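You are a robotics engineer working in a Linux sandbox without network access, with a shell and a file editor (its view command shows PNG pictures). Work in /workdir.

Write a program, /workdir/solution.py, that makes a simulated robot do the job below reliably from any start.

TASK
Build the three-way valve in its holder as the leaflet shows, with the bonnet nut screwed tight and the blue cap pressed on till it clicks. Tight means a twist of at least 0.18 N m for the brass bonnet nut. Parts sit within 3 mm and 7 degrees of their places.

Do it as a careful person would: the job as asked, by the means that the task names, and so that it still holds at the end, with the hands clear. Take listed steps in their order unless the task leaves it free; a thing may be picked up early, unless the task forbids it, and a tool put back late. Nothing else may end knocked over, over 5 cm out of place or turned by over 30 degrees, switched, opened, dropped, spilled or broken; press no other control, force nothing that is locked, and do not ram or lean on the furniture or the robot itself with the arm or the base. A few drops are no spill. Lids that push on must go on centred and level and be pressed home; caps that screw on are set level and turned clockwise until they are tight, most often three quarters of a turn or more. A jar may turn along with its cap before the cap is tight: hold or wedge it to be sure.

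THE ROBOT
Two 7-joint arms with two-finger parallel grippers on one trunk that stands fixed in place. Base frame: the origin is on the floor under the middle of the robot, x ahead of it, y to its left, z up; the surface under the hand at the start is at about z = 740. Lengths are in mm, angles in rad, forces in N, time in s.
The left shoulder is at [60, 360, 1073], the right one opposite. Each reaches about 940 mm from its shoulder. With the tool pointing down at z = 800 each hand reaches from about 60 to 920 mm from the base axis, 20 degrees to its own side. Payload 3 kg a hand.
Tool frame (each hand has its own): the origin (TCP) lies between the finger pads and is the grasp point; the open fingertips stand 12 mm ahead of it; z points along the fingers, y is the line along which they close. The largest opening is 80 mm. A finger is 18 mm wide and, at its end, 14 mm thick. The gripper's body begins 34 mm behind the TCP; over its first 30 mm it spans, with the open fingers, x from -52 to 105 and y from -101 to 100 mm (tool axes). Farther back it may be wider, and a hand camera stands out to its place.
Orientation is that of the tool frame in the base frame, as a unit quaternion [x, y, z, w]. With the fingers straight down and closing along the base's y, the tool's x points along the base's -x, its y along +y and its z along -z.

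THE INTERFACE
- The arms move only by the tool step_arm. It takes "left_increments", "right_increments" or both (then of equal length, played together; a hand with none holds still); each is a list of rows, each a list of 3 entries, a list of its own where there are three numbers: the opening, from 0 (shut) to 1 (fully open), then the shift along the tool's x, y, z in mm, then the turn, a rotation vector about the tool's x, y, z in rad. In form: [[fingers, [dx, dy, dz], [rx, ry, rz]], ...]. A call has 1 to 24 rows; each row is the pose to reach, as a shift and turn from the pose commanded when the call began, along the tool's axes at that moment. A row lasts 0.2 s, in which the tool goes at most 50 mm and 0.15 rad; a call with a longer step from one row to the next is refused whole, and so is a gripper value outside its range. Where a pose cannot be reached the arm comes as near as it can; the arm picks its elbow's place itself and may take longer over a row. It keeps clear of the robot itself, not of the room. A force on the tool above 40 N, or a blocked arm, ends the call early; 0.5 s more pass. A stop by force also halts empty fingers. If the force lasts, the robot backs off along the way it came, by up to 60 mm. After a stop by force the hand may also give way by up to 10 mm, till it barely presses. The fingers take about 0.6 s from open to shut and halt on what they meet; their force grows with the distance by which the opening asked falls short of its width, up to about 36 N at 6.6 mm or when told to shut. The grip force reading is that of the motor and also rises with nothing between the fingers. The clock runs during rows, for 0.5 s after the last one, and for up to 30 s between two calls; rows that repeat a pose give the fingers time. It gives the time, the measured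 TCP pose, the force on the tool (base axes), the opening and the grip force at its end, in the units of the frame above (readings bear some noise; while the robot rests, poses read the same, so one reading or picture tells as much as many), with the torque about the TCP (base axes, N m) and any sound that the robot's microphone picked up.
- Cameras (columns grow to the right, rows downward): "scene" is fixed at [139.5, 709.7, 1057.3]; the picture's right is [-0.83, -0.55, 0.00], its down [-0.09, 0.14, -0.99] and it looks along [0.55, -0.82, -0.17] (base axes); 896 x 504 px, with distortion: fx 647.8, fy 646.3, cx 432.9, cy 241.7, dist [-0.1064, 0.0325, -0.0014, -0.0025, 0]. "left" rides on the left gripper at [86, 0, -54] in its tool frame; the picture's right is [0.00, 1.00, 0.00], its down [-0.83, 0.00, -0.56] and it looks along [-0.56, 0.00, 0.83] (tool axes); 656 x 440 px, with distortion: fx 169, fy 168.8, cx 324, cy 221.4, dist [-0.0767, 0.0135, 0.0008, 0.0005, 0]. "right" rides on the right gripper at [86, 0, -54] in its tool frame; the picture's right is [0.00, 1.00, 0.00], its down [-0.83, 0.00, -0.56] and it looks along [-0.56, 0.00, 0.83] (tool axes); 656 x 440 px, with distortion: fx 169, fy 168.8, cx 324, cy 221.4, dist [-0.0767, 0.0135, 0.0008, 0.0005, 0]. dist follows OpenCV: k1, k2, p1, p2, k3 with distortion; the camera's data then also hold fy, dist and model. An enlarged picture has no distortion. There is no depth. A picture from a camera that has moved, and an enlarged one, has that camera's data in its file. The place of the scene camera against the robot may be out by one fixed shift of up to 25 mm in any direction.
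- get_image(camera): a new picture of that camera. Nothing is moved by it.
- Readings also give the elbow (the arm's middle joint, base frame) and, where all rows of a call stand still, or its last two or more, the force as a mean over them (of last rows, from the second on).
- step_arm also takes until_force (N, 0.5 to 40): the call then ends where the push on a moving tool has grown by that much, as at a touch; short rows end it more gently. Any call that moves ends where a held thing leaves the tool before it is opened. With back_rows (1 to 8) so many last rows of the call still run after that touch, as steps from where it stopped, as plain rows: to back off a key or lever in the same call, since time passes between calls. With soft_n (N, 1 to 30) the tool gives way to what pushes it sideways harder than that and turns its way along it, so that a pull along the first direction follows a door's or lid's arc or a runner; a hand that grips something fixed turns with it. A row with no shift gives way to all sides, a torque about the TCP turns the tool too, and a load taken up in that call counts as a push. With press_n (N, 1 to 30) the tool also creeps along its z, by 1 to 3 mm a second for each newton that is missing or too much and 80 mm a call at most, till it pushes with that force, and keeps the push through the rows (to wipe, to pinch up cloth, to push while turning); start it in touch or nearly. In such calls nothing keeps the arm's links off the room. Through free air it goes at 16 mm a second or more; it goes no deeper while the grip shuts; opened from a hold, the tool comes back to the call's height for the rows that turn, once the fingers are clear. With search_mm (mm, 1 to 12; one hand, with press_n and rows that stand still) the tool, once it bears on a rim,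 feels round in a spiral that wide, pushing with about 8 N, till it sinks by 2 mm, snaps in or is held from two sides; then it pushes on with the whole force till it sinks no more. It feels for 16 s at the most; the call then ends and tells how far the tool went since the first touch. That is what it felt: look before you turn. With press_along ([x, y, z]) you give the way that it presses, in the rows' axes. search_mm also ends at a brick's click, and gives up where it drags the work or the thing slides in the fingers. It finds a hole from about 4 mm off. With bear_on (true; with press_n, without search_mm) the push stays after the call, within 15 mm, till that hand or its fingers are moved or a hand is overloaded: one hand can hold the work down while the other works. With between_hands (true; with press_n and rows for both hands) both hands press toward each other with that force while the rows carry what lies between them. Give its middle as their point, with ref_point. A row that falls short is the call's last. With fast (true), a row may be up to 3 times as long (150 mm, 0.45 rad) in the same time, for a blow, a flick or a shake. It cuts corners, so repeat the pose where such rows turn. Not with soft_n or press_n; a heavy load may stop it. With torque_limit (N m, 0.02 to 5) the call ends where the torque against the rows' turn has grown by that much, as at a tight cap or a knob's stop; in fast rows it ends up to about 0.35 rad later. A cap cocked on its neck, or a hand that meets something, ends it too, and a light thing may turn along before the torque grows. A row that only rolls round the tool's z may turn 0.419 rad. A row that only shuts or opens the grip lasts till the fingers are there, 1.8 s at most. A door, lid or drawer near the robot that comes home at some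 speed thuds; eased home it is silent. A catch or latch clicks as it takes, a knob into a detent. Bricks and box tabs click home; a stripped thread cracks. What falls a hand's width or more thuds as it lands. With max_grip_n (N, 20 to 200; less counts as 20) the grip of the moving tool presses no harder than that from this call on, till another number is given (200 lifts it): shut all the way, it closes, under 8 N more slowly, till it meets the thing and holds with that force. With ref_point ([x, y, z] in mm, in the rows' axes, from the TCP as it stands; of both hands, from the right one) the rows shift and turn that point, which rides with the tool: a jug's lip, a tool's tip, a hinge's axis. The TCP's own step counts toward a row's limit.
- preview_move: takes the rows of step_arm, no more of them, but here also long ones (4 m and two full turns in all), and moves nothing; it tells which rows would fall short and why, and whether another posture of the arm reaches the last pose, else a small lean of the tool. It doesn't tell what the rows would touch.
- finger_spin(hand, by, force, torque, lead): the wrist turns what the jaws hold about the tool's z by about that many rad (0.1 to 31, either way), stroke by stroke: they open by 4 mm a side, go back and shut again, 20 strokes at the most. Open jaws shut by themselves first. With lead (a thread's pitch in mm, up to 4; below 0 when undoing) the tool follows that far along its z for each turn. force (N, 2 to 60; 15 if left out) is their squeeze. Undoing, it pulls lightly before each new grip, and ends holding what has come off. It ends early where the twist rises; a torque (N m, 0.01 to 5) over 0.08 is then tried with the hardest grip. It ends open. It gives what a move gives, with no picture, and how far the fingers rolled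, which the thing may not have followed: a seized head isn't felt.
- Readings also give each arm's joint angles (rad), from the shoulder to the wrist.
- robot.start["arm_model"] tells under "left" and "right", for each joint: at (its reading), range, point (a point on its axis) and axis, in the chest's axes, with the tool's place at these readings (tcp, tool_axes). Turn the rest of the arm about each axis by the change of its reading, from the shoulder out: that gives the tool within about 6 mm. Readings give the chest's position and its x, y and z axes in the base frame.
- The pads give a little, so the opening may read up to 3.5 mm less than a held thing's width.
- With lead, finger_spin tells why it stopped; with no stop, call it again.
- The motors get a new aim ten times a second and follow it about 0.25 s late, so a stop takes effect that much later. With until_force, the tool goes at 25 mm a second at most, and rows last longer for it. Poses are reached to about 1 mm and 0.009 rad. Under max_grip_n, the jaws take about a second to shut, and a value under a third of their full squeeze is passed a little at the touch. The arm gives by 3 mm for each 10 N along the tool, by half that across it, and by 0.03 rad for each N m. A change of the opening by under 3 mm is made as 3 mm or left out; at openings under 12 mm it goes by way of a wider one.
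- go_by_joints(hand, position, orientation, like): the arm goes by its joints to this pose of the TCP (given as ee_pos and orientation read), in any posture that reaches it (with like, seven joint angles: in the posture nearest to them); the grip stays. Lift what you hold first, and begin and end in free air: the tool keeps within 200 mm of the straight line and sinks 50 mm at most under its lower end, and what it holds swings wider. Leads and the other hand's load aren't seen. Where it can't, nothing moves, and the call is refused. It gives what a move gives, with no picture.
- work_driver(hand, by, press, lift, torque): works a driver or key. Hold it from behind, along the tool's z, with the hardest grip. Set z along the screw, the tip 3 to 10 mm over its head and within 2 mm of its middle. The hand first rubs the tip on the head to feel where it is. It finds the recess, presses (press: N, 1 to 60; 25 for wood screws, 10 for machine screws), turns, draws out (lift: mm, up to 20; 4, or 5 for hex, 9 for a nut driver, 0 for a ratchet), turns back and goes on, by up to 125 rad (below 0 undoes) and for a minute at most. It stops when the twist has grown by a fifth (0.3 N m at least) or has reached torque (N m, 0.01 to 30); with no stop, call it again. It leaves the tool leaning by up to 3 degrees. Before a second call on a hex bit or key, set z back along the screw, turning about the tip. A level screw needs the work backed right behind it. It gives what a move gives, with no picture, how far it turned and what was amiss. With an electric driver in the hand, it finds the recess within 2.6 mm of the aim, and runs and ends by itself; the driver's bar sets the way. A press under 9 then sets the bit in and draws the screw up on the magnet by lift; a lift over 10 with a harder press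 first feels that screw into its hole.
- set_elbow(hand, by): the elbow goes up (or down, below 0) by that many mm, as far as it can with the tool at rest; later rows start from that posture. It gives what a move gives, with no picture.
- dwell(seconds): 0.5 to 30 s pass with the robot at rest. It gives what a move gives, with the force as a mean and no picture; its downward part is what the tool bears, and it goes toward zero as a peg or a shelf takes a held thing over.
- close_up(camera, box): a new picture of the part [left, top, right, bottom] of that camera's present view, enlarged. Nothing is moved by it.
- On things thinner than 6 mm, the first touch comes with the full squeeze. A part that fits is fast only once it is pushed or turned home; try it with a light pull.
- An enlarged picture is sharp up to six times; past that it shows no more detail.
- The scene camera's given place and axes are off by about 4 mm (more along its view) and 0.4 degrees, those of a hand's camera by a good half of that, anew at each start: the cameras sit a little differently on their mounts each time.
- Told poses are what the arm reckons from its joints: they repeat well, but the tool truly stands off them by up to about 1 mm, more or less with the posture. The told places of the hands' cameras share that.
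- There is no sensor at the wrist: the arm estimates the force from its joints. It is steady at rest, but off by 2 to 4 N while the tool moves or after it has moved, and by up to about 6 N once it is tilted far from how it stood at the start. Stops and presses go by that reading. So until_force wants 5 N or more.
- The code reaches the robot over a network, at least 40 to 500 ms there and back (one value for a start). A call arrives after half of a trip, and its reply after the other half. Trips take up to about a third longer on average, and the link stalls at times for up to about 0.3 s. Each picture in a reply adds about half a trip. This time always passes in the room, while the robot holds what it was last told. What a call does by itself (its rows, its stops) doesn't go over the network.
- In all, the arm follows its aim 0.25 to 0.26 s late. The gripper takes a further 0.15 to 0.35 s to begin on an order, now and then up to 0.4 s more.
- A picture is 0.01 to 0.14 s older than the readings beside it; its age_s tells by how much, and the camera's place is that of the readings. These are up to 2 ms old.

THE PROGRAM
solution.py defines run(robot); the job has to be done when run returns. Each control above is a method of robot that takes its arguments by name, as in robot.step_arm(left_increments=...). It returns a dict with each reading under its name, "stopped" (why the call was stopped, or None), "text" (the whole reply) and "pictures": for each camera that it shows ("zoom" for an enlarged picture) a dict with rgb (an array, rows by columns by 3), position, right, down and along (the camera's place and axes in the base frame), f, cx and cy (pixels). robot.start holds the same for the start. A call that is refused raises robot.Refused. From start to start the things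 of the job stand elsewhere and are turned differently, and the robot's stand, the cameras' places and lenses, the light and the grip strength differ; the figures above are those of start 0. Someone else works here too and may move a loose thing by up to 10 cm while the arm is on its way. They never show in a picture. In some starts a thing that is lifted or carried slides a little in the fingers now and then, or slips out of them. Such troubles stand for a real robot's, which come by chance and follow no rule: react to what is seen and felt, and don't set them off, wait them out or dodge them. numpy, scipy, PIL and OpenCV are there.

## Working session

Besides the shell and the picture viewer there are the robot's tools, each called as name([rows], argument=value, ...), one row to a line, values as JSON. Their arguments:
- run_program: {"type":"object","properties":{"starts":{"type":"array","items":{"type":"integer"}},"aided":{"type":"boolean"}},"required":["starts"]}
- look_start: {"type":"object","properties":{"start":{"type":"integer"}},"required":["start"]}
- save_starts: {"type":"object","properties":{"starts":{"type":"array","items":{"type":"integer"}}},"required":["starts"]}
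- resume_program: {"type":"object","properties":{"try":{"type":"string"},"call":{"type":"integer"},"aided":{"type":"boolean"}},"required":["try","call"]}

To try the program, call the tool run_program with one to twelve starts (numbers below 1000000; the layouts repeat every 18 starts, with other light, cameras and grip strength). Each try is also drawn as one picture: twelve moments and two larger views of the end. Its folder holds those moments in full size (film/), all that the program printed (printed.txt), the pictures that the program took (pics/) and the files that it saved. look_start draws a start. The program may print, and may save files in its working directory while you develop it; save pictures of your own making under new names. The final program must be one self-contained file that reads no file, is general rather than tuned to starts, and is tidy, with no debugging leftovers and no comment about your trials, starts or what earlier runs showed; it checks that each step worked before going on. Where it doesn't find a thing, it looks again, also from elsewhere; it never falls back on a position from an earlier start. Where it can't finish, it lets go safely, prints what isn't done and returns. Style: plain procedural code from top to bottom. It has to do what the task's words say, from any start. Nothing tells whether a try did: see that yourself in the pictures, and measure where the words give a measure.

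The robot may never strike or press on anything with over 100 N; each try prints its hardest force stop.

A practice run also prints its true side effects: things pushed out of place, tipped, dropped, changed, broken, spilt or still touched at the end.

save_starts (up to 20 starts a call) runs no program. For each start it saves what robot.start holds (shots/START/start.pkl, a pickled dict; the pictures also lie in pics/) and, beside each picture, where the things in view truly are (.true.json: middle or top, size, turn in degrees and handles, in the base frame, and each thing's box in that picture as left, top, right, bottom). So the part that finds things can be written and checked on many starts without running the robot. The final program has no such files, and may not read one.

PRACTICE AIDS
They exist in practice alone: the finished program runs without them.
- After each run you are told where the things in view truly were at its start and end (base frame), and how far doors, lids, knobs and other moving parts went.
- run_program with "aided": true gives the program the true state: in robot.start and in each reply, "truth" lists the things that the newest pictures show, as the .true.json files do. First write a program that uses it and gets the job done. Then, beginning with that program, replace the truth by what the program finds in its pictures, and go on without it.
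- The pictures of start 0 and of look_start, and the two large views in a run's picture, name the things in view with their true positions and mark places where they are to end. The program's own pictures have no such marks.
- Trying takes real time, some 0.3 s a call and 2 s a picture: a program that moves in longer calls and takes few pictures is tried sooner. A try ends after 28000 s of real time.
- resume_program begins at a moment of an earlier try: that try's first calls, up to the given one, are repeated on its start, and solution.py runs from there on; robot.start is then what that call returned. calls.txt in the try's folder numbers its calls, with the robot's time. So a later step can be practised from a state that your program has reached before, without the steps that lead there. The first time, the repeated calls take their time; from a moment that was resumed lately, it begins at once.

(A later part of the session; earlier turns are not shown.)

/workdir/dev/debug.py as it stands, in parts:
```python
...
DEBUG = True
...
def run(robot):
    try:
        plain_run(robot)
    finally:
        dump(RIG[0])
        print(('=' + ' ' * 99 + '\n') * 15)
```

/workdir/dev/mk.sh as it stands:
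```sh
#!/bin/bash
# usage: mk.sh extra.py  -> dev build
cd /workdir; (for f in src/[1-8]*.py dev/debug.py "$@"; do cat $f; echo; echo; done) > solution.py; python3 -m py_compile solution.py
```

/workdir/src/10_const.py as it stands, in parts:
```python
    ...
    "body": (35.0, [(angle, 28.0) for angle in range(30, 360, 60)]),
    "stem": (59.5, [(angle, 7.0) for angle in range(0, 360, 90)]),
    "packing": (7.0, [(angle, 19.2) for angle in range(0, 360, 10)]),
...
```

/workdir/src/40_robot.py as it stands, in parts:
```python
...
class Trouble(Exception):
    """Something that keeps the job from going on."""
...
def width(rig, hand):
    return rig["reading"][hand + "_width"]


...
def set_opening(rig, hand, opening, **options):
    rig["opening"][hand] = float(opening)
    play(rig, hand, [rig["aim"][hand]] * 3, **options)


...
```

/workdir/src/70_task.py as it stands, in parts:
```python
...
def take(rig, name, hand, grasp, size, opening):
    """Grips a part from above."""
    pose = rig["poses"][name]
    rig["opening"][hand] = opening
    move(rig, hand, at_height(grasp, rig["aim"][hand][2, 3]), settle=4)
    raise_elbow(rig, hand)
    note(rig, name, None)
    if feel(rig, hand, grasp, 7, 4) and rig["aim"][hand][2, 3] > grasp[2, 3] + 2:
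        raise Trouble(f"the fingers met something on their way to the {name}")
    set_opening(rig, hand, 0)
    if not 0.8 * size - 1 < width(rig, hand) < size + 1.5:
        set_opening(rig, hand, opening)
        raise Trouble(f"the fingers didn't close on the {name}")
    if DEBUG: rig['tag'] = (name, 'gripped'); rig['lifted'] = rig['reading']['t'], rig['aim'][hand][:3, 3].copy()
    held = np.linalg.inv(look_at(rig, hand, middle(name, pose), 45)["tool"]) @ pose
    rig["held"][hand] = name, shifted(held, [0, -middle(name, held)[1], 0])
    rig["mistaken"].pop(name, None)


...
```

View /workdir/runs/020_start0/film.png

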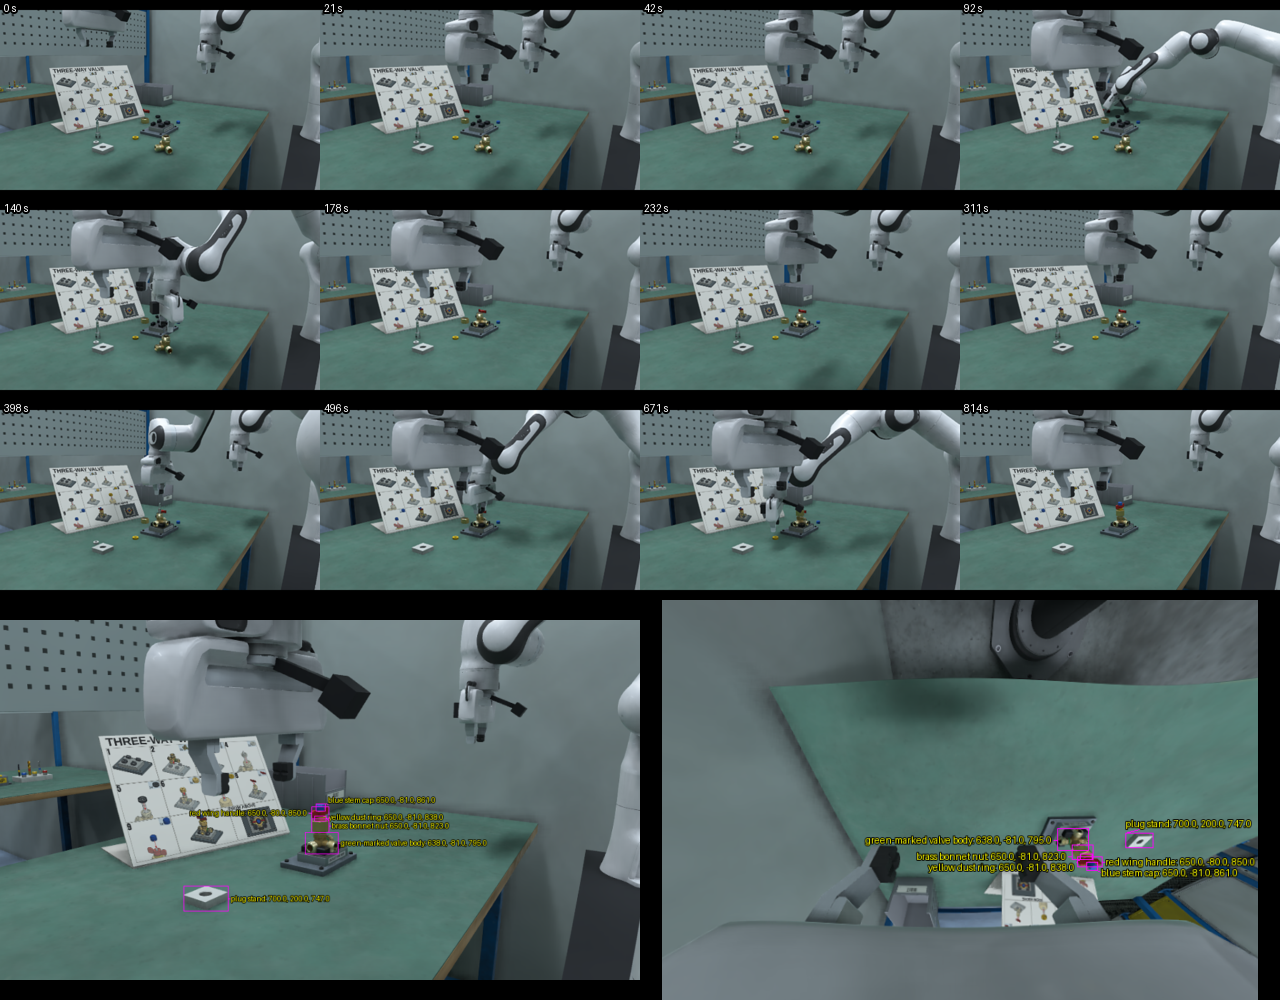

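```bash
cd /workdir; ls runs/020_start0 | head; awk 'NR>=125 && NR<=140' runs/020_start0/calls.txt | cut -c1-260; grep -v '^=' runs/020_start9/printed.txt | cut -c1-170 | grep -v "valve \[\|built \|bores"
```

```text
calls.txt
film
film.png
log.pkl
pics
printed.txt
solution.py
125 282.3 s step_arm
126 282.5 s close_up
127 284.6 s step_arm
128 284.8 s close_up
129 294.7 s step_arm
130 297.8 s step_arm
131 299.6 s step_arm
132 301.2 s step_arm
133 305.2 s step_arm
134 305.4 s close_up
135 305.7 s close_up
136 306.0 s close_up
137 306.4 s close_up
138 310.0 s step_arm
139 310.2 s close_up
140 310.5 s close_up
calib left [-0.1  2.  -1.9] 0.94
calib right [-1.7 -0.9 -0.6] 0.97
  rests [(0, 0.66), (95, 0.24), (94, 0.26)]
t81 stem left FETCH tilt 30 yaw -41 table [839.3  93.2 740.6] yaw 48.8 lean 0.0 0.61
  elbow [0.147, 0.97, 0.227, 1.346, 0.136, 0.368, -0.606] [ 0.3  1.2 -0.3] ['left hand out of reach, approached as far as the arm can: row 1']
  held stem [30.  -0.2 60.3] same [29.7 -0.3 60.3] 0.75 slid [30.4 -0.3 60.3] [ 0.   2.7 -0. ] 0.81
  put down stem tool [797. 193. 807.] yaw -41 tilt 30 part [799.8 190.  739.5] yaw 48.7 lean 0.3
  elbow [0.101, 0.81, 0.154, 1.641, 0.562, 0.283, -1.047] [ 0.1 -0.9  0.3] ['left hand out of reach, approached as far as the arm can: row 1']
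  t109 l {'until_force': 5} [797.0, 193.2, 807.9] F [-1.4, -0.4, 1.5] w 6.1 ['stopped in row 16 (left hand): touch']
  rests [(0, 0.84), (89, 0.28)]
t129 packing right FETCH tilt 14 yaw 60 table [784.6 -37.4 740.2] yaw -0.0 lean 0.0 0.79
  elbow [0.173, 1.031, 0.298, 1.309, -0.038, 0.56, -0.717] [-0.9 -0.4  0.4] ['right hand out of reach, approached as far as the arm can: row 1']
  held packing [ 2.7 -0.  15.7] same [ 2.9 -0.1 15.6] 0.82 slid [ 3.6 -0.1 15.1] [-0.1  0.1  0. ] 0.85
  put down packing tool [639.  88. 756.] yaw 60 tilt 20 part [640.  90. 740.] yaw -0.0 lean 0.2
  elbow [0.433, 0.873, 0.236, 1.676, -0.061, 0.293, -0.429] [-2.1 -0.8  0.1] ['right hand out of reach, approached as far as the arm can: row 1']
  t152 r {'until_force': 5} [637.0, 87.3, 755.8] F [1.2, 2.1, 0.3] w 18.0 ['stopped in row 17 (right hand): touch']
  rests [(0, 0.94), (180, 0.21), (90, 0.21)]
t163 gland right FETCH tilt 20 yaw 30 table [ 820.9 -112.2  739.9] yaw 0.0 lean 0.0 0.89
  elbow [0.215, 0.986, 0.12, 1.414, 0.031, 0.323, -0.293] [-1.8  0.1  0.3] ['right hand out of reach, approached as far as the arm can: row 1']
  held gland [ 3.   0.  15.4] same [ 2.5  0.  15.4] 0.8 slid [ 1.8 -0.  15.9] [ 0.  0. -0.] 0.8
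  put down gland tool [ 776. -152.  755.] yaw 30 tilt 24 part [ 779.9 -150.   740.1] yaw -0.0 lean 0.9
  elbow [0.14, 0.895, 0.155, 1.656, 0.035, 0.194, -0.344] [-1.6  0.4 -0.2] ['right hand out of reach, approached as far as the arm can: row 1']
  t186 r {'until_force': 5} [775.7, -151.7, 755.3] F [0.7, 1.5, -0.7] w 24.5 ['stopped in row 18 (right hand): touch']
  rests [(0, 1.14), (0, 1.19), (0, 1.2), (0, 1.57), (91, 0.83), (90, 0.62), (90, 1.1), (90, 0.64)]
t207 body left direct tilt 0 yaw -57 table [ 472.2 -119.2  740.3] yaw -27.9 lean 0.0 0.62
  held body [ 0.5 -0.1 43.5] same [ 0.9 -0.2 43.5] 0.63 slid [ 1.2 -0.1 43. ] [-0.2 -0.  -0.5] 0.68
  t260 l {'until_force': 9} [649.5, -81.0, 813.7] F [-0.3, -0.7, -1.2] w 27.7 ['stopped in row 14 (left hand): touch']
  lowered body short 0.4 off [ 0.7 -0.4]
  on valve body [0.  0.9 0.2] yaw 0.0 lean 0.5 [0.71]
  rests [(0, 0.67), (95, 0.16), (95, 0.2)]
t277 stem left direct tilt 0 yaw -40 table [800.  190.2 740.2] yaw 49.3 lean 0.0 0.62
  rests [(0, 0.65), (95, 0.24), (96, 0.24)]
t305 stem left direct tilt 0 yaw -41 table [799.9 190.1 740.2] yaw 49.0 lean 0.0 0.6
  held stem [-0.4  0.  68.2] same [-0.2 -0.  68.2] 0.61 slid [ 1.8 -0.1 65.8] [-0.   0.6 -0.1] 0.64
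  t343 l {'until_force': 9} [650.3, -80.6, 854.8] F [-1.0, -1.6, -0.1] w 6.1 ['stopped in row 24 (left hand): touch']
  lowered stem short -0.2 off [ 0.6 -0.7]
  on valve stem [-0.1  0.7  0.7] yaw 0.3 lean 0.2 [0.76]
  rests [(0, 0.8), (89, 0.26)]
t373 packing right direct tilt 0 yaw 40 table [639.3  89.3 740.4] yaw -0.0 lean 0.0 0.75
  held packing [ 1.   0.  15.4] same [ 0.9 -0.  15.3] 0.89 slid [ 1.1 -0.  15.2] [-0.  -0.2  0. ] 0.88
  t406 r {'until_force': 9} [652.5, -80.3, 833.0] F [-0.4, 0.5, -0.8] w 18.0 ['stopped in row 5 (right hand): touch']
  lowered packing short -0.5 off [0.2 0.5]
  on valve packing [ 0.1 -0.8  0.4] yaw -0.0 lean 0.0 [0.74]
  rests [(0, 0.92), (180, 0.21), (92, 0.2)]
t424 gland right direct tilt 0 yaw 20 table [ 778.7 -150.4  740.1] yaw 0.0 lean 0.0 0.87
  held gland [ 0.7  0.  16.8] same [ 0.2  0.  16.8] 0.77 slid [-0.1  0.  17. ] [-0.1  0.   0. ] 0.73
  t456 r {'until_force': 9} [652.1, -80.0, 834.8] F [0.7, 0.5, 0.1] w 24.5 ['stopped in row 5 (right hand): touch']
  lowered gland short -0.2 off [0.2 0.7]
  on valve gland [-0.4 -0.2  0.1] yaw 0.0 lean 0.1 [0.74]
  rests [(0, 0.85), (180, 0.59), (90, 0.25)]
t482 nut left direct tilt 0 yaw -49 table [737.7  74.6 741.3] yaw 41.5 lean 0.0 0.8
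  held nut [-0.1  0.  21.2] same [-0.5 -0.  21.3] 0.79 slid [-0.6 -0.  21.4] [0.1 0.9 0.1] 0.8
  t517 l {'until_force': 9} [649.8, -80.1, 839.1] F [-1.4, -2.3, 1.0] w 33.5 ['stopped in row 5 (left hand): touch']
  lowered nut short -0.1 off [-0.4 -0.4]
  spin [649.6, -79.5, 836.8] ['fingers rolled: 12.008', 'strokes: 5']
  spin [649.5, -80.0, 834.8] ['fingers rolled: 7.051', 'strokes: 5', 'stopped: the twist at the wrist rose to the torque asked for']
  spin [649.5, -80.5, 834.5] ['fingers rolled: 0.017', 'strokes: 2', 'stopped: the twist at the wrist rose to the torque asked for']
  on valve nut [ 1.  -1.5  0.9] yaw -25.6 lean 0.2 [0.92]
  rests [(0, 0.91), (92, 0.29)]
t659 dust right direct tilt 0 yaw 20 table [ 581.9 -214.2  740.3] yaw -0.0 lean 0.0 0.86
  held dust [ 0.2  0.  13.3] same [-0.2 -0.  13.4] 0.94 slid [-0.6 -0.  13.6] [ 0.1 -0.2  0. ] 0.92
  t690 r {'until_force': 9} [651.9, -81.0, 847.5] F [-0.2, 0.5, 0.0] w 22.7 ['stopped in row 21 (right hand): touch']
  lowered dust short 0.2 off [0.1 0.1]
  on valve dust [ 0.1 -1.3  0.5] yaw -0.0 lean 0.1 [0.73]
  rests [(0, 0.8), (180, 0.32), (164, 0.27), (89, 0.16), (93, 0.23)]
t708 handle right direct tilt 0 yaw 55 table [ 679.3 -235.9  740.8] yaw 55.0 lean 0.0 0.75
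  held handle [ 0.6 -0.  12.9] same [ 0.5 -0.1 12.9] 0.62 slid [-0.7 -0.1 13.8] [-0.1 -0.   0.4] 0.7
  t747 r {'until_force': 9} [652.2, -80.0, 866.2] F [0.9, 1.0, 0.2] w 20.5 ['stopped in row 12 (right hand): touch']
  lowered handle short 11.2 off [ 0.6 -0.1]
  t751 r {'press_n': 9, 'search_mm': 3} [652.9, -80.8, 855.6] F [-2.0, 0.3, 0.7] w 20.5 ['the right tool went since the first touch: [0.1, -0.7, -10.3]', 'stopped in row 
  searched handle short 0.6 off [ 1.3 -0.9]
  on valve handle [-0.4 -1.   0.1] yaw 1.0 lean 0.4 [0.68]
  rests [(0, 1.0), (180, 0.66), (92, 0.27)]
t772 cap right direct tilt 0 yaw -0 table [ 836.2 -237.8  740.3] yaw -0.0 lean 0.0 0.95
  held cap [ 0. -0. 13.] same [ 0.3 -0.1 13.1] 0.57 slid [-1.  -0.1 13.8] [ 0.  -0.5 -0. ] 0.75
  t801 r {'until_force': 9} [651.4, -81.7, 869.4] F [-0.6, 0.9, 1.4] w 16.9 ['stopped in row 10 (right hand): touch']
  lowered cap short -0.7 off [0.1 0.7]
  t804 r {'until_force': 18} [652.0, -81.2, 868.3] F [-0.2, 1.6, 0.2] w 16.9 ['heard: snap', 'stopped in row 9 (right hand): touch']
  on valve cap [ 0.4 -0.2  0.6] yaw -0.0 lean 0.1 [0.94]
The valve is built.
```

```bash
cd /workdir; cat > solution.py <<'E'
def run(robot):
    print(robot.start["text"][:900])
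    r = robot.close_up(camera="left", box=[270, 200, 380, 330])
    r = robot.dwell(seconds=1)
    print(r["text"][:500])
E
```

```text
(no output)
```

resume_program(try="020_start0", call=130)

```text
start 0: the program ran to its end; ended at 300 s after 2 calls; force stops 0; side effects: none; picture: runs/021_start0/film.png
truly, at the start (base frame, mm): green-marked valve body middle [534.0, 86.0, 765.0], turned 141.0 degrees; steel valve stem middle [804.0, 126.0, 778.0], turned -88.0 degrees; white packing ring middle [766.0, 170.0, 744.0], turned 7.0 degrees; black steel gland middle [775.0, -259.0, 746.0], turned -145.0 degrees; yellow dust ring middle [680.0, 48.0, 744.0], turned -59.0 degrees; red wing handle middle [896.0, -324.0, 748.0], turned 165.0 degrees; brass bonnet nut middle [778.0, -149.0, 751.0], turned 55.0 degrees; blue stem cap middle [641.0, -229.0, 746.0], turned 50.0 degrees; plug stand middle [700.0, 200.0, 747.0], turned -90.0 degrees
truly, at the end (base frame, mm): green-marked valve body middle [638.0, -79.0, 795.0], turned -90.0 degrees; steel valve stem middle [804.0, 126.0, 778.0], turned -88.0 degrees; white packing ring middle [766.0, 170.0, 744.0], turned 7.0 degrees; black steel gland middle [775.0, -259.0, 746.0], turned -145.0 degrees; yellow dust ring middle [680.0, 48.0, 744.0], turned -59.0 degrees; red wing handle middle [817.0, -371.0, 748.0], turned 171.0 degrees; brass bonnet nut middle [778.0, -149.0, 751.0], turned 55.0 degrees; blue stem cap middle [641.0, -229.0, 746.0], turned 50.0 degrees; plug stand middle [700.0, 200.0, 747.0], turned -90.0 degrees; leaflet middle [984.0, -54.0, 873.0], turned -103.0 degrees
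t: 297.8
left_ee_pos: [804.7, 125.8, 807.4]
left_orientation: [0.003, 1.0, 0.001, 0.0]
left_ft_force: [-0.8, 0.3, 0.0]
left_moment: [0.0, -0.25, 0.15]
left_width: 29.1
left_gripper_force: 0.1
left_joint angles: [0.29, 1.114, 0.026, 0.99, -0.028, 1.038, 0.311]
left_elbow: [366.0, 266.1, 1137.9]
right_ee_pos: [419.8, -400.5, 1000.7]
right_orientation: [-0.003, 1.0, 0.001, 0.001]
right_ft_force: [0.1, -0.5, 0.6]
right_moment: [0.08, -0.14, 0.06]
right_width: 79.8
right_gripper_force: 0.0
right_joint angles: [-0.264, -0.487, 0.155, 2.749, 0.098, 0.876, -0.192]
right_elbow: [-10.1, -328.0, 1389.9]
left joints allow a turn about the tool's z of: [4.189, -1.92]
chest position: [0.0, -0.1, 1072.9]
chest axes: [[1.0, 0.0, 0.0], [0.0, 1.0, 0.0], [0.0, 0.0, 1.0]]
t: 299.9
left_ee_pos: [804.5, 125.9, 807.1]
left_orientation: [0.003, 1.0, 0.001, 0.0]
left_ft_force: [-0.9, 0.4, -0.1]
left_mean force: [-0.87, 0.36, -0.05]
left_moment: [0.0, -0.27, 0.16]
left_width: 29.1
left_gripper_force: 0.0
left_joint angles: [0.29, 1.114, 0.026, 0.991, -0.028, 1.038, 0.311]
left_elbow: [366.0, 266.1, 1137.9]
right_ee_pos: [419.8, -400.5, 1000.7]
right_orientation: [-0.003, 1.0, 0.001, 0.001]
right_ft_force: [0.0, -0.3, 0.6]
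right_mean force: [0.02, -0.4, 0.59]
right_mome
```

resume_program(try="020_start0", call=131)

```text
start 0: the program ran to its end; ended at 302 s after 2 calls; force stops 0; side effects: pv plug is still touched; picture: runs/022_start0/film.png
truly, at the start (base frame, mm): green-marked valve body middle [534.0, 86.0, 765.0], turned 141.0 degrees; steel valve stem middle [804.0, 126.0, 778.0], turned -88.0 degrees; white packing ring middle [766.0, 170.0, 744.0], turned 7.0 degrees; black steel gland middle [775.0, -259.0, 746.0], turned -145.0 degrees; yellow dust ring middle [680.0, 48.0, 744.0], turned -59.0 degrees; red wing handle middle [896.0, -324.0, 748.0], turned 165.0 degrees; brass bonnet nut middle [778.0, -149.0, 751.0], turned 55.0 degrees; blue stem cap middle [641.0, -229.0, 746.0], turned 50.0 degrees; plug stand middle [700.0, 200.0, 747.0], turned -90.0 degrees
truly, at the end (base frame, mm): green-marked valve body middle [638.0, -79.0, 795.0], turned -90.0 degrees; steel valve stem middle [804.0, 126.0, 778.0], turned -88.0 degrees; white packing ring middle [766.0, 170.0, 744.0], turned 7.0 degrees; black steel gland middle [775.0, -259.0, 746.0], turned -145.0 degrees; yellow dust ring middle [680.0, 48.0, 744.0], turned -59.0 degrees; red wing handle middle [817.0, -371.0, 748.0], turned 171.0 degrees; brass bonnet nut middle [778.0, -149.0, 751.0], turned 55.0 degrees; blue stem cap middle [641.0, -229.0, 746.0], turned 50.0 degrees; plug stand middle [700.0, 200.0, 747.0], turned -90.0 degrees; leaflet middle [984.0, -54.0, 873.0], turned -103.0 degrees
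t: 299.6
left_ee_pos: [804.6, 125.8, 807.1]
left_orientation: [0.003, 1.0, 0.001, 0.0]
left_ft_force: [-0.9, 0.3, 0.0]
left_mean force: [-0.89, 0.32, -0.03]
left_moment: [-0.01, -0.26, 0.15]
left_width: 8.6
left_gripper_force: 35.8
left_joint angles: [0.29, 1.114, 0.026, 0.991, -0.028, 1.038, 0.309]
left_elbow: [366.0, 266.0, 1138.0]
right_ee_pos: [419.8, -400.6, 1000.8]
right_orientation: [-0.003, 1.0, 0.001, 0.001]
right_ft_force: [0.1, -0.4, 0.6]
right_mean force: [0.02, -0.4, 0.59]
right_moment: [0.08, -0.14, 0.06]
right_width: 79.8
right_gripper_force: 0.1
right_joint angles: [-0.264, -0.487, 0.155, 2.749, 0.098, 0.876, -0.192]
right_elbow: [-10.0, -328.1, 1389.9]
left joints allow a turn about the tool's z of: [4.189, -1.92]
chest position: [0.0, -0.1, 1072.9]
chest axes: [[1.0, 0.0, 0.0], [0.0, 1.0, 0.0], [0.0, 0.0, 1.0]]
t: 301.6
left_ee_pos: [804.6, 125.9, 807.1]
left_orientation: [0.003, 1.0, 0.001, 0.0]
left_ft_force: [-0.9, 0.4, 0.0]
left_mean force: [-0.91, 0.32, -0.05]
left_moment: [0.0, -0.28, 0.15]
left_width: 8.6
left_gripper_force: 35.8
left_joint angles: [0.29, 1.114, 0.026, 0.991, -0.028, 1.038, 0.311]
left_elbow: [366.0, 266.0, 1138.0]
right_ee_pos: [419.8, -400.6, 1000.8]
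right_orientation: [-0.003, 1.0, 0.001, 0.001]
right_ft_force: [-0.1, -0.4, 0.6]
right_mean force: [0.0, -0.39, 0.64]
right_mome
```

```bash
cd /workdir; sed -i 's/"stem": (59.5,/"stem": (60.7,/' src/10_const.py
python3 - <<'E'
import re
p='/workdir/dev/debug.py'
s=open(p).read()
s=s.replace("print(('=' + ' ' * 99 + '\\n') * 15)","print('=' + ' ' * 1500 + '=')")
open(p,'w').write(s)
p='/workdir/src/70_task.py'
s=open(p).read()
s=s.replace('''        set_opening(rig, hand, opening)
        raise Trouble(f"the fingers didn't close on the {name}")''','''        if DEBUG: print('  WIDTH', name, width(rig, hand), size)
        set_opening(rig, hand, opening)
        raise Trouble(f"the fingers didn't close on the {name}")''')
open(p,'w').write(s)
E
cat > dev/sum.sh <<'E'
#!/bin/bash
# usage: sum.sh prefix -> the noteworthy lines of each run
for d in /workdir/runs/$1*; do echo "== $(basename $d)"; grep -E "Mishap|SLIP|WIDTH|Not done|built\.|Error|Traceback|searched|J5|survey|FETCH|NOTE" $d/printed.txt | cut -c1-${2:-150}; done
E
chmod +x dev/sum.sh; dev/mk.sh
```

```text
(no output)
```

run_program(starts=[19,20,21,22,23,24])

```text
start 19: the program ran to its end; ended at 706 s after 273 calls; force stops 0; side effects: none; picture: runs/023_start19/film.png
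truly, at the start (base frame, mm): green-marked valve body middle [621.0, 152.0, 765.0], turned -5.0 degrees; steel valve stem middle [773.0, 116.0, 778.0], turned -98.0 degrees; white packing ring middle [519.0, 194.0, 744.0], turned -170.0 degrees; black steel gland middle [814.0, -18.0, 746.0], turned 107.0 degrees; yellow dust ring middle [630.0, -131.0, 744.0], turned -107.0 degrees; red wing handle middle [725.0, -264.0, 748.0], turned -78.0 degrees; brass bonnet nut middle [623.0, -57.0, 751.0], turned -157.0 degrees; blue stem cap middle [730.0, 143.0, 746.0], turned 143.0 degrees; plug stand middle [750.0, 300.0, 747.0], turned -90.0 degrees
truly, at the end (base frame, mm): green-marked valve body middle [688.0, 20.0, 795.0], turned -90.0 degrees; steel valve stem middle [700.0, 21.0, 824.0], turned -92.0 degrees; white packing ring middle [700.0, 21.0, 814.0], turned 179.0 degrees; black steel gland middle [700.0, 21.0, 824.0], turned 119.0 degrees; yellow dust ring middle [700.0, 21.0, 838.0], turned -97.0 degrees; red wing handle middle [700.0, 21.0, 850.0], turned 90.0 degrees; brass bonnet nut middle [700.0, 20.0, 823.0], turned -178.0 degrees; blue stem cap middle [700.0, 21.0, 861.0], turned 54.0 degrees; plug stand middle [750.0, 300.0, 747.0], turned -90.0 degrees
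 since the first touch: [-1.6, -1.0, -10.3]', 'stopped in row 4 (right hand): it sank and bears again, or is held from two sides']
  searched handle short 0.2 off [-0.5 -1.2]
  valve [700.2  20.  738.7] yaw -90.0 lean 0.0 0.64
  on valve handle [ 0.5  0.2 -0.1] yaw 0.0 lean 0.3 [0.72]
  rests [(0, 1.01), (180, 0.75), (91, 0.36)]
t662 cap left direct tilt 0 yaw -0 table [639.7 309.6 740.6] yaw -0.0 lean 0.0 0.96
  valve [700.5  20.  739.4] yaw -89.9 lean 0.0 0.72
  built stem [-0.3 -0.5 47.7] yaw -0.6 lean 0.5 0.62
  held cap [-0.4  0.  12.8] same [-0.8  0.  12.8] 0.62 slid [-1.4  0.  13.4] [-0.   0.4  0. ] 0.73
  t686 l {'until_force': 9} [700.7, 21.2, 869.2] F [0.1, -0.4, 3.1] w 16.8 ['stopped in row 10 (left hand): touch']
  lowered cap short -0.5 off [ 0.9 -0.1]
  t689 l {'until_force': 18} [700.8, 21.1, 868.0] F [-1.8, 2.1, 19.0] w 16.8 ['heard: snap']
  valve [700.4  20.7 739. ] yaw -90.0 lean 0.0 0.61
  on valve cap [-0.4  0.1  1.1] yaw 0.0 lean 0.3 [0.94]
The valve is built.
=                                                                                                                                                                                                                                                                                                                                                                                                                                                                                                                                                                                                                                                                                                                                                                                                                                                                                                                                                                                                                                                                                                                                                                                                                                                                                                                                                                                                                                                          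                                                                                                  =

start 20: the program ran to its end; ended at 818 s after 336 calls; force stops 0; side effects: none; picture: runs/023_start20/film.png
truly, at the start (base frame, mm): green-marked valve body middle [447.0, 78.0, 765.0], turned -9.0 degrees; steel valve stem middle [656.0, 248.0, 778.0], turned -96.0 degrees; white packing ring middle [713.0, 95.0, 744.0], turned 50.0 degrees; black steel gland middle [744.0, 238.0, 746.0], turned 11.0 degrees; yellow dust ring middle [642.0, -104.0, 744.0], turned -165.0 degrees; red wing handle middle [521.0, -218.0, 748.0], turned -68.0 degrees; brass bonnet nut middle [329.0, -198.0, 751.0], turned -16.0 degrees; blue stem cap middle [405.0, -384.0, 746.0], turned -117.0 degrees; plug stand middle [600.0, 200.0, 747.0], turned -90.0 degrees
truly, at the end (base frame, mm): green-marked valve body middle [538.0, -81.0, 795.0], turned -91.0 degrees; steel valve stem middle [550.0, -81.0, 824.0], turned -92.0 degrees; white packing ring middle [550.0, -81.0, 814.0], turned 36.0 degrees; black steel gland middle [550.0, -81.0, 824.0], turned 20.0 degrees; yellow dust ring middle [550.0, -81.0, 838.0], turned -3.0 degrees; red wing handle middle [550.0, -81.0, 850.0], turned -92.0 degrees; brass bonnet nut middle [550.0, -81.0, 823.0], turned -55.0 degrees; blue stem cap middle [550.0, -81.0, 861.0], turned -27.0 degrees; plug stand middle [600.0, 200.0, 747.0], turned -90.0 degrees
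ndle [ 0.4  0.  13. ] same [-0.1 -0.1 13. ] 0.67 slid [-0.2 -0.1 13. ] [-0.  -0.  -0.2] 0.69
  t751 l {'until_force': 9} [551.2, -80.2, 855.4] F [-0.8, 0.8, -0.2] w 20.5 ['stopped in row 17 (left hand): touch']
  lowered handle short 0.1 off [ 1.4 -0.2]
  valve [549.4 -79.5 739.6] yaw -89.9 lean 0.0 0.7
  on valve handle [ 0.   0.2 -0.2] yaw -0.2 lean 0.3 [0.71]
  rests [(0, 1.02), (180, 0.72), (93, 0.38)]
t776 cap right direct tilt 0 yaw 0 table [ 404.1 -385.5  740.3] yaw 0.0 lean 0.0 0.97
  valve [549.  -81.1 739.2] yaw -90.1 lean 0.0 0.72
  built stem [ 0.1 -0.2 47.7] yaw -1.2 lean 0.3 0.41
  held cap [-0.1  0.  13. ] same [ 0.1 -0.  13. ] 0.54 slid [-1.2 -0.  13.7] [ 0.  -0.7  0. ] 0.72
  t802 r {'until_force': 9} [549.8, -80.1, 867.7] F [-1.5, 1.6, -1.1] w 16.5 ['heard: snap', 'stopped in row 10 (right hand): touch']
  lowered cap short -1.7 off [0.4 0.9]
  valve [548.9 -81.5 739. ] yaw -90.2 lean 0.0 0.65
  on valve cap [0.4 0.2 0.5] yaw 0.0 lean 0.1 [0.9]
The valve is built.
=                                                                                                                                                                                                                                                                                                                                                                                                                                                                                                                                                                                                                                                                                                                                                                                                                                                                                                                                                                                                                                                                                                                                                                                                                                                                                                                                                                                                                                                          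                                                                                                  =

start 21: the program ran to its end; ended at 870 s after 323 calls; force stops 0; side effects: none; picture: runs/023_start21/film.png
truly, at the start (base frame, mm): green-marked valve body middle [530.0, -2.0, 765.0], turned -105.0 degrees; steel valve stem middle [799.0, 53.0, 778.0], turned 4.0 degrees; white packing ring middle [774.0, -1.0, 744.0], turned 164.0 degrees; black steel gland middle [612.0, 2.0, 746.0], turned 172.0 degrees; yellow dust ring middle [597.0, -355.0, 744.0], turned -137.0 degrees; red wing handle middle [730.0, -62.0, 748.0], turned -16.0 degrees; brass bonnet nut middle [826.0, -74.0, 751.0], turned -110.0 degrees; blue stem cap middle [820.0, -226.0, 746.0], turned -53.0 degrees; plug stand middle [700.0, 150.0, 747.0], turned -90.0 degrees
truly, at the end (base frame, mm): green-marked valve body middle [638.0, -130.0, 795.0], turned -91.0 degrees; steel valve stem middle [650.0, -131.0, 824.0], turned -91.0 degrees; white packing ring middle [650.0, -131.0, 814.0], turned 179.0 degrees; black steel gland middle [650.0, -130.0, 824.0], turned 172.0 degrees; yellow dust ring middle [650.0, -130.0, 838.0], turned -137.0 degrees; red wing handle middle [650.0, -130.0, 850.0], turned 89.0 degrees; brass bonnet nut middle [650.0, -130.0, 823.0], turned -144.0 degrees; blue stem cap middle [650.0, -131.0, 861.0], turned 28.0 degrees
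.  -0.  12.7] same [ 0.1 -0.1 12.7] 0.65 slid [ 1.1 -0.1 12. ] [-0.   0.3 -0.1] 0.63
  t807 r {'until_force': 9} [650.1, -129.7, 854.6] F [-0.6, 1.1, 1.0] w 20.7 ['stopped in row 17 (right hand): touch']
  lowered handle short 0.2 off [ 0.7 -0.4]
  valve [ 650.6 -128.3  739.1] yaw -89.9 lean 0.0 0.59
  on valve handle [1.2 0.6 1.1] yaw 0.4 lean 0.3 [0.71]
  rests [(0, 1.01), (180, 0.42), (92, 0.26)]
t827 cap right direct tilt 0 yaw 10 table [ 820.6 -225.3  739.7] yaw 0.0 lean 0.0 0.96
  valve [ 650.5 -128.5  739.8] yaw -89.8 lean 0.0 0.66
  built stem [ 0.5 -0.2 47.6] yaw -1.0 lean 0.2 0.51
  held cap [ 0.4 -0.  13.8] same [-0.1 -0.1 13.8] 0.68 slid [-0.4 -0.1 13.9] [-0.1 -0.9 -0. ] 0.74
  t854 r {'until_force': 9} [650.4, -129.6, 868.4] F [0.4, 1.5, 1.3] w 16.5 ['heard: snap', 'stopped in row 10 (right hand): touch']
  lowered cap short -1.8 off [0.8 0. ]
  valve [ 650.7 -128.5  738.8] yaw -90.1 lean 0.0 0.58
  on valve cap [1.1 0.2 0.9] yaw 0.0 lean 0.3 [0.94]
The valve is built.
=                                                                                                                                                                                                                                                                                                                                                                                                                                                                                                                                                                                                                                                                                                                                                                                                                                                                                                                                                                                                                                                                                                                                                                                                                                                                                                                                                                                                                                                          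                                                                                                  =

start 22: the program ran to its end; ended at 670 s after 270 calls; force stops 0; side effects: none; picture: runs/023_start22/film.png
truly, at the start (base frame, mm): green-marked valve body middle [783.0, 343.0, 765.0], turned -173.0 degrees; steel valve stem middle [793.0, 106.0, 778.0], turned 41.0 degrees; white packing ring middle [823.0, -19.0, 744.0], turned 151.0 degrees; black steel gland middle [810.0, -106.0, 746.0], turned 97.0 degrees; yellow dust ring middle [806.0, -226.0, 744.0], turned 146.0 degrees; red wing handle middle [586.0, -261.0, 748.0], turned -96.0 degrees; brass bonnet nut middle [565.0, -91.0, 751.0], turned -17.0 degrees; blue stem cap middle [722.0, -182.0, 746.0], turned 91.0 degrees; plug stand middle [700.0, 300.0, 747.0], turned -90.0 degrees
truly, at the end (base frame, mm): green-marked valve body middle [638.0, 19.0, 795.0], turned -91.0 degrees; steel valve stem middle [650.0, 19.0, 824.0], turned -92.0 degrees; black steel gland middle [650.0, 19.0, 824.0], turned 106.0 degrees; yellow dust ring middle [650.0, 19.0, 838.0], turned 136.0 degrees; red wing handle middle [650.0, 19.0, 850.0], turned -90.0 degrees; brass bonnet nut middle [650.0, 19.0, 823.0], turned -60.0 degrees; blue stem cap middle [650.0, 19.0, 861.0], turned 171.0 degrees; plug stand middle [700.0, 300.0, 747.0], turned -90.0 degrees
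0.  47.7] yaw -0.7 lean 0.0 0.7
  held handle [-0.1  0.  13.1] same [-0.1 -0.1 13.1] 0.62 slid [-0.7 -0.  13.5] [-0.1 -0.1  0.2] 0.67
  t611 r {'until_force': 9} [650.1, 19.4, 855.6] F [-0.8, -0.7, 2.4] w 20.7 ['stopped in row 17 (right hand): touch']
  lowered handle short 0.7 off [ 0.3 -0.3]
  valve [650.4  18.7 739.3] yaw -90.1 lean 0.0 0.65
  on valve handle [0.3 0.4 0.3] yaw 0.6 lean 0.7 [0.75]
  rests [(0, 0.98), (180, 0.58), (94, 0.27)]
t628 cap right direct tilt 0 yaw 20 table [ 722.2 -182.9  740.3] yaw -0.0 lean 0.0 0.93
  valve [650.3  19.  739.1] yaw -90.0 lean 0.0 0.7
  built stem [ 0.5 -0.  47.7] yaw -0.6 lean 0.0 0.56
  held cap [-0.2  0.  13.8] same [-0.6  0.  13.8] 0.57 slid [-1.5  0.1 14.3] [ 0.  -0.5  0. ] 0.67
  lowered cap short -6.0 off [0. 0.]
  t653 r {'until_force': 18} [651.9, 19.2, 868.4] F [-3.0, -1.8, 19.9] w 17.3 ['heard: snap']
  valve [650.2  18.7 739.2] yaw -90.0 lean 0.0 0.58
  on valve cap [ 0.7 -0.   1.1] yaw 0.0 lean 0.2 [0.9]
The valve is built.
=                                                                                                                                                                                                                                                                                                                                                                                                                                                                                                                                                                                                                                                                                                                                                                                                                                                                                                                                                                                                                                                                                                                                                                                                                                                                                                                                                                                                                                                          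                                                                                                  =

start 23: the program ran to its end; ended at 766 s after 279 calls; force stops 0; side effects: none; picture: runs/023_start23/film.png
truly, at the start (base frame, mm): green-marked valve body middle [796.0, 10.0, 765.0], turned 34.0 degrees; steel valve stem middle [680.0, 226.0, 778.0], turned 135.0 degrees; white packing ring middle [657.0, -13.0, 744.0], turned 141.0 degrees; black steel gland middle [533.0, -116.0, 746.0], turned -24.0 degrees; yellow dust ring middle [722.0, -268.0, 744.0], turned 97.0 degrees; red wing handle middle [623.0, -299.0, 748.0], turned 73.0 degrees; brass bonnet nut middle [749.0, -135.0, 751.0], turned -179.0 degrees; blue stem cap middle [596.0, -473.0, 746.0], turned -102.0 degrees; plug stand middle [700.0, 150.0, 747.0], turned -90.0 degrees
truly, at the end (base frame, mm): green-marked valve body middle [638.0, -130.0, 795.0], turned -91.0 degrees; steel valve stem middle [650.0, -130.0, 824.0], turned -91.0 degrees; white packing ring middle [650.0, -130.0, 814.0], turned 149.0 degrees; black steel gland middle [650.0, -130.0, 824.0], turned -36.0 degrees; yellow dust ring middle [651.0, -130.0, 838.0], turned 88.0 degrees; red wing handle middle [650.0, -130.0, 850.0], turned 90.0 degrees; brass bonnet nut middle [650.0, -130.0, 823.0], turned 153.0 degrees; blue stem cap middle [650.0, -130.0, 861.0], turned -2.0 degrees
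.7, -129.1, 856.6] F [-0.4, -0.8, 0.4] w 20.5 ['the right tool went since the first touch: [-1.8, 0.0, -10.0]', 'stopped in row 4 (right hand): it sank and bears again, or is held from two sides']
  searched handle short 0.8 off [-0.5 -0.3]
  valve [ 651.2 -130.   739.4] yaw -90.0 lean 0.0 0.65
  on valve handle [ 0.1 -0.2  0.3] yaw 0.0 lean 0.4 [0.78]
  rests [(0, 0.69), (180, 0.57), (88, 0.37)]
t721 cap right direct tilt 0 yaw -10 table [ 597.4 -473.1  740.6] yaw 0.0 lean 0.0 0.64
  valve [ 651.4 -129.7  739.4] yaw -90.0 lean 0.0 0.71
  built stem [-0.3  0.  47.6] yaw -0.2 lean 0.1 0.57
  held cap [-0.1  0.  13.2] same [-0.3  0.  13.2] 0.6 slid [-1.4  0.1 13.8] [-0.  -0.8 -0. ] 0.72
  t749 r {'until_force': 9} [650.5, -129.7, 868.4] F [-0.6, -0.7, -2.4] w 17.3 ['heard: snap', 'stopped in row 10 (right hand): touch']
  lowered cap short -1.5 off [0.4 0.4]
  valve [ 651.3 -130.   739.5] yaw -90.2 lean 0.0 0.6
  on valve cap [0.7 0.2 0.7] yaw -0.0 lean 0.3 [0.88]
The valve is built.
=                                                                                                                                                                                                                                                                                                                                                                                                                                                                                                                                                                                                                                                                                                                                                                                                                                                                                                                                                                                                                                                                                                                                                                                                                                                                                                                                                                                                                                                          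                                                                                                  =

start 24: the program ran to its end; ended at 660 s after 237 calls; force stops 0; side effects: none; picture: runs/023_start24/film.png
truly, at the start (base frame, mm): green-marked valve body middle [414.0, 184.0, 765.0], turned -85.0 degrees; steel valve stem middle [679.0, 116.0, 778.0], turned -101.0 degrees; white packing ring middle [766.0, 139.0, 744.0], turned -162.0 degrees; black steel gland middle [557.0, 315.0, 746.0], turned 131.0 degrees; yellow dust ring middle [471.0, 29.0, 744.0], turned -68.0 degrees; red wing handle middle [666.0, -154.0, 748.0], turned 74.0 degrees; brass bonnet nut middle [589.0, -214.0, 751.0], turned 93.0 degrees; blue stem cap middle [596.0, -270.0, 746.0], turned 108.0 degrees; plug stand middle [600.0, 200.0, 747.0], turned -90.0 degrees; leaflet middle [900.0, -203.0, 873.0], turned -106.0 degrees
truly, at the end (base frame, mm): green-marked valve body middle [538.0, -80.0, 795.0], turned -91.0 degrees; steel valve stem middle [551.0, -80.0, 824.0], turned -91.0 degrees; white packing ring middle [550.0, -80.0, 814.0], turned -169.0 degrees; black steel gland middle [551.0, -80.0, 824.0], turned 149.0 degrees; yellow dust ring middle [550.0, -80.0, 838.0], turned -57.0 degrees; red wing handle middle [550.0, -80.0, 850.0], turned 89.0 degrees; brass bonnet nut middle [550.0, -80.0, 823.0], turned 63.0 degrees; blue stem cap middle [551.0, -80.0, 861.0], turned -171.0 degrees; plug stand middle [600.0, 200.0, 747.0], turned -90.0 degrees
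d handle [ 0.1  0.  12.7] same [-0.4 -0.  12.7] 0.73 slid [ 0.  -0.  12.4] [0.1 0.2 0.3] 0.7
  t601 r {'until_force': 9} [550.1, -79.0, 855.1] F [0.0, -1.8, 0.6] w 20.3 ['stopped in row 17 (right hand): touch']
  lowered handle short 0.2 off [-0.2 -0.4]
  valve [551.5 -79.6 739.2] yaw -89.9 lean 0.0 0.65
  on valve handle [0.2 0.  0.1] yaw -0.5 lean 0.2 [0.78]
  rests [(0, 0.99), (180, 0.8), (92, 0.39)]
t620 cap right direct tilt 0 yaw 10 table [ 597.3 -270.   741. ] yaw 0.0 lean 0.0 0.94
  valve [551.4 -79.7 739.5] yaw -90.0 lean 0.0 0.7
  built stem [-1.3 -0.5 47.7] yaw -0.6 lean 0.7 0.66
  held cap [ 0.5  0.  13.2] same [ 0.5  0.  13.2] 0.61 slid [-0.8 -0.  14. ] [ 0.  -0.9  0. ] 0.79
  t644 r {'until_force': 9} [551.1, -78.9, 868.6] F [-0.2, -1.7, -0.9] w 16.9 ['heard: snap', 'stopped in row 10 (right hand): touch']
  lowered cap short -1.7 off [0.8 0.4]
  valve [551.5 -79.5 739.3] yaw -90.0 lean 0.0 0.68
  on valve cap [0.8 0.3 0.5] yaw -0.0 lean 0.4 [0.93]
The valve is built.
=                                                                                                                                                                                                                                                                                                                                                                                                                                                                                                                                                                                                                                                                                                                                                                                                                                                                                                                                                                                                                                                                                                                                                                                                                                                                                                                                                                                                                                                          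                                                                                                  =
```

```bash
cd /workdir; sed -i "s/' ' \* 1500/' ' * 2600/" dev/debug.py; dev/sum.sh 023 170; grep -h "rests" runs/023*/printed.txt | awk '{print}' | sort | uniq | head -0; grep -h -B1 "^t[0-9]* cap" runs/023*/printed.txt | cut -c1-120
```

```text
== 023_start19
t84 gland right FETCH tilt 24 yaw 180 table [814.6 -17.9 740.3] yaw 0.0 lean 0.0 0.87
t128 cap left FETCH tilt 25 yaw -50 table [730.5 143.2 740.2] yaw -0.0 lean 0.0 0.82
  searched body short -0.0 off [-0.4 -0.3]
  searched nut short 1.1 off [0.5 0.8]
  searched handle short 0.2 off [-0.5 -1.2]
The valve is built.
== 023_start20
  SLIP stem after 2.5 s moved [ -2. -12.  28.]
Mishap: the stem has slipped out of the hand.
  searched nut short 0.2 off [-0.3 -0.7]
Mishap: the dust can't be seen or got at where it was thought to be.
  SLIP dust after 5.9 s moved [-80.  76. 147.]
Mishap: the dust has slipped out of the hand.
The valve is built.
== 023_start21
t84 stem left FETCH tilt 20 yaw 8 table [799.2  52.7 740.3] yaw 4.3 lean 0.0 0.72
t118 packing left FETCH tilt 8 yaw -30 table [811.7  37.5 740. ] yaw -0.0 lean 0.0 0.02
Mishap: the packing can't be seen or got at where it was thought to be.
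survey packing [773.7  -4.7 749.6] yaw 86.2 lean 90.3 0.42
t174 packing right FETCH tilt 8 yaw 86 table [774.7  -0.2 740.2] yaw 0.0 lean 0.0 0.82
t183 packing right FETCH tilt 25 yaw 70 table [774.8  -0.5 740.5] yaw 0.0 lean 0.0 0.92
t218 nut right FETCH tilt 25 yaw -20 table [826.8 -73.8 740.8] yaw 9.7 lean 0.0 0.8
  searched body short 0.5 off [-0.8 -0.8]
  searched nut short 0.5 off [2.4 1.1]
  searched dust short 0.1 off [ 1.4 -0.4]
The valve is built.
== 023_start22
t76 packing right FETCH tilt 20 yaw 20 table [822.5 -20.  740.5] yaw -0.0 lean 0.0 0.89
t106 gland right FETCH tilt 20 yaw 20 table [ 810.5 -107.6  740. ] yaw 0.0 lean 0.0 0.79
  searched nut short 0.1 off [ 1.2 -1.1]
The valve is built.
== 023_start23
t81 body left FETCH tilt 25 yaw -53 table [789.   19.  740.4] yaw 33.1 lean 0.0 0.67
  searched nut short 0.4 off [1.4 1.1]
Mishap: the dust can't be seen or got at where it was thought to be.
  searched handle short 0.8 off [-0.5 -0.3]
The valve is built.
== 023_start24
  searched body short 0.2 off [-1.3  0.6]
  searched nut short 2.8 off [-0.3 -3. ]
The valve is built.
  rests [(0, 0.87), (180, 0.54), (90, 0.25)]
t128 cap left FETCH tilt 25 yaw -50 table [730.5 143.2 740.2] yaw -0.0 lean 0.0 0.82
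--
  rests [(0, 1.01), (180, 0.75), (91, 0.36)]
t662 cap left direct tilt 0 yaw -0 table [639.7 309.6 740.6] yaw -0.0 lean 0.0 0.96
--
  rests [(0, 1.02), (180, 0.72), (93, 0.38)]
t776 cap right direct tilt 0 yaw 0 table [ 404.1 -385.5  740.3] yaw 0.0 lean 0.0 0.97
--
  rests [(0, 1.01), (180, 0.42), (92, 0.26)]
t827 cap right direct tilt 0 yaw 10 table [ 820.6 -225.3  739.7] yaw 0.0 lean 0.0 0.96
--
  rests [(0, 0.98), (180, 0.58), (94, 0.27)]
t628 cap right direct tilt 0 yaw 20 table [ 722.2 -182.9  740.3] yaw -0.0 lean 0.0 0.93
--
  rests [(0, 0.69), (180, 0.57), (88, 0.37)]
t721 cap right direct tilt 0 yaw -10 table [ 597.4 -473.1  740.6] yaw 0.0 lean 0.0 0.64
--
  rests [(0, 0.99), (180, 0.8), (92, 0.39)]
t620 cap right direct tilt 0 yaw 10 table [ 597.3 -270.   741. ] yaw 0.0 lean 0.0 0.94
```

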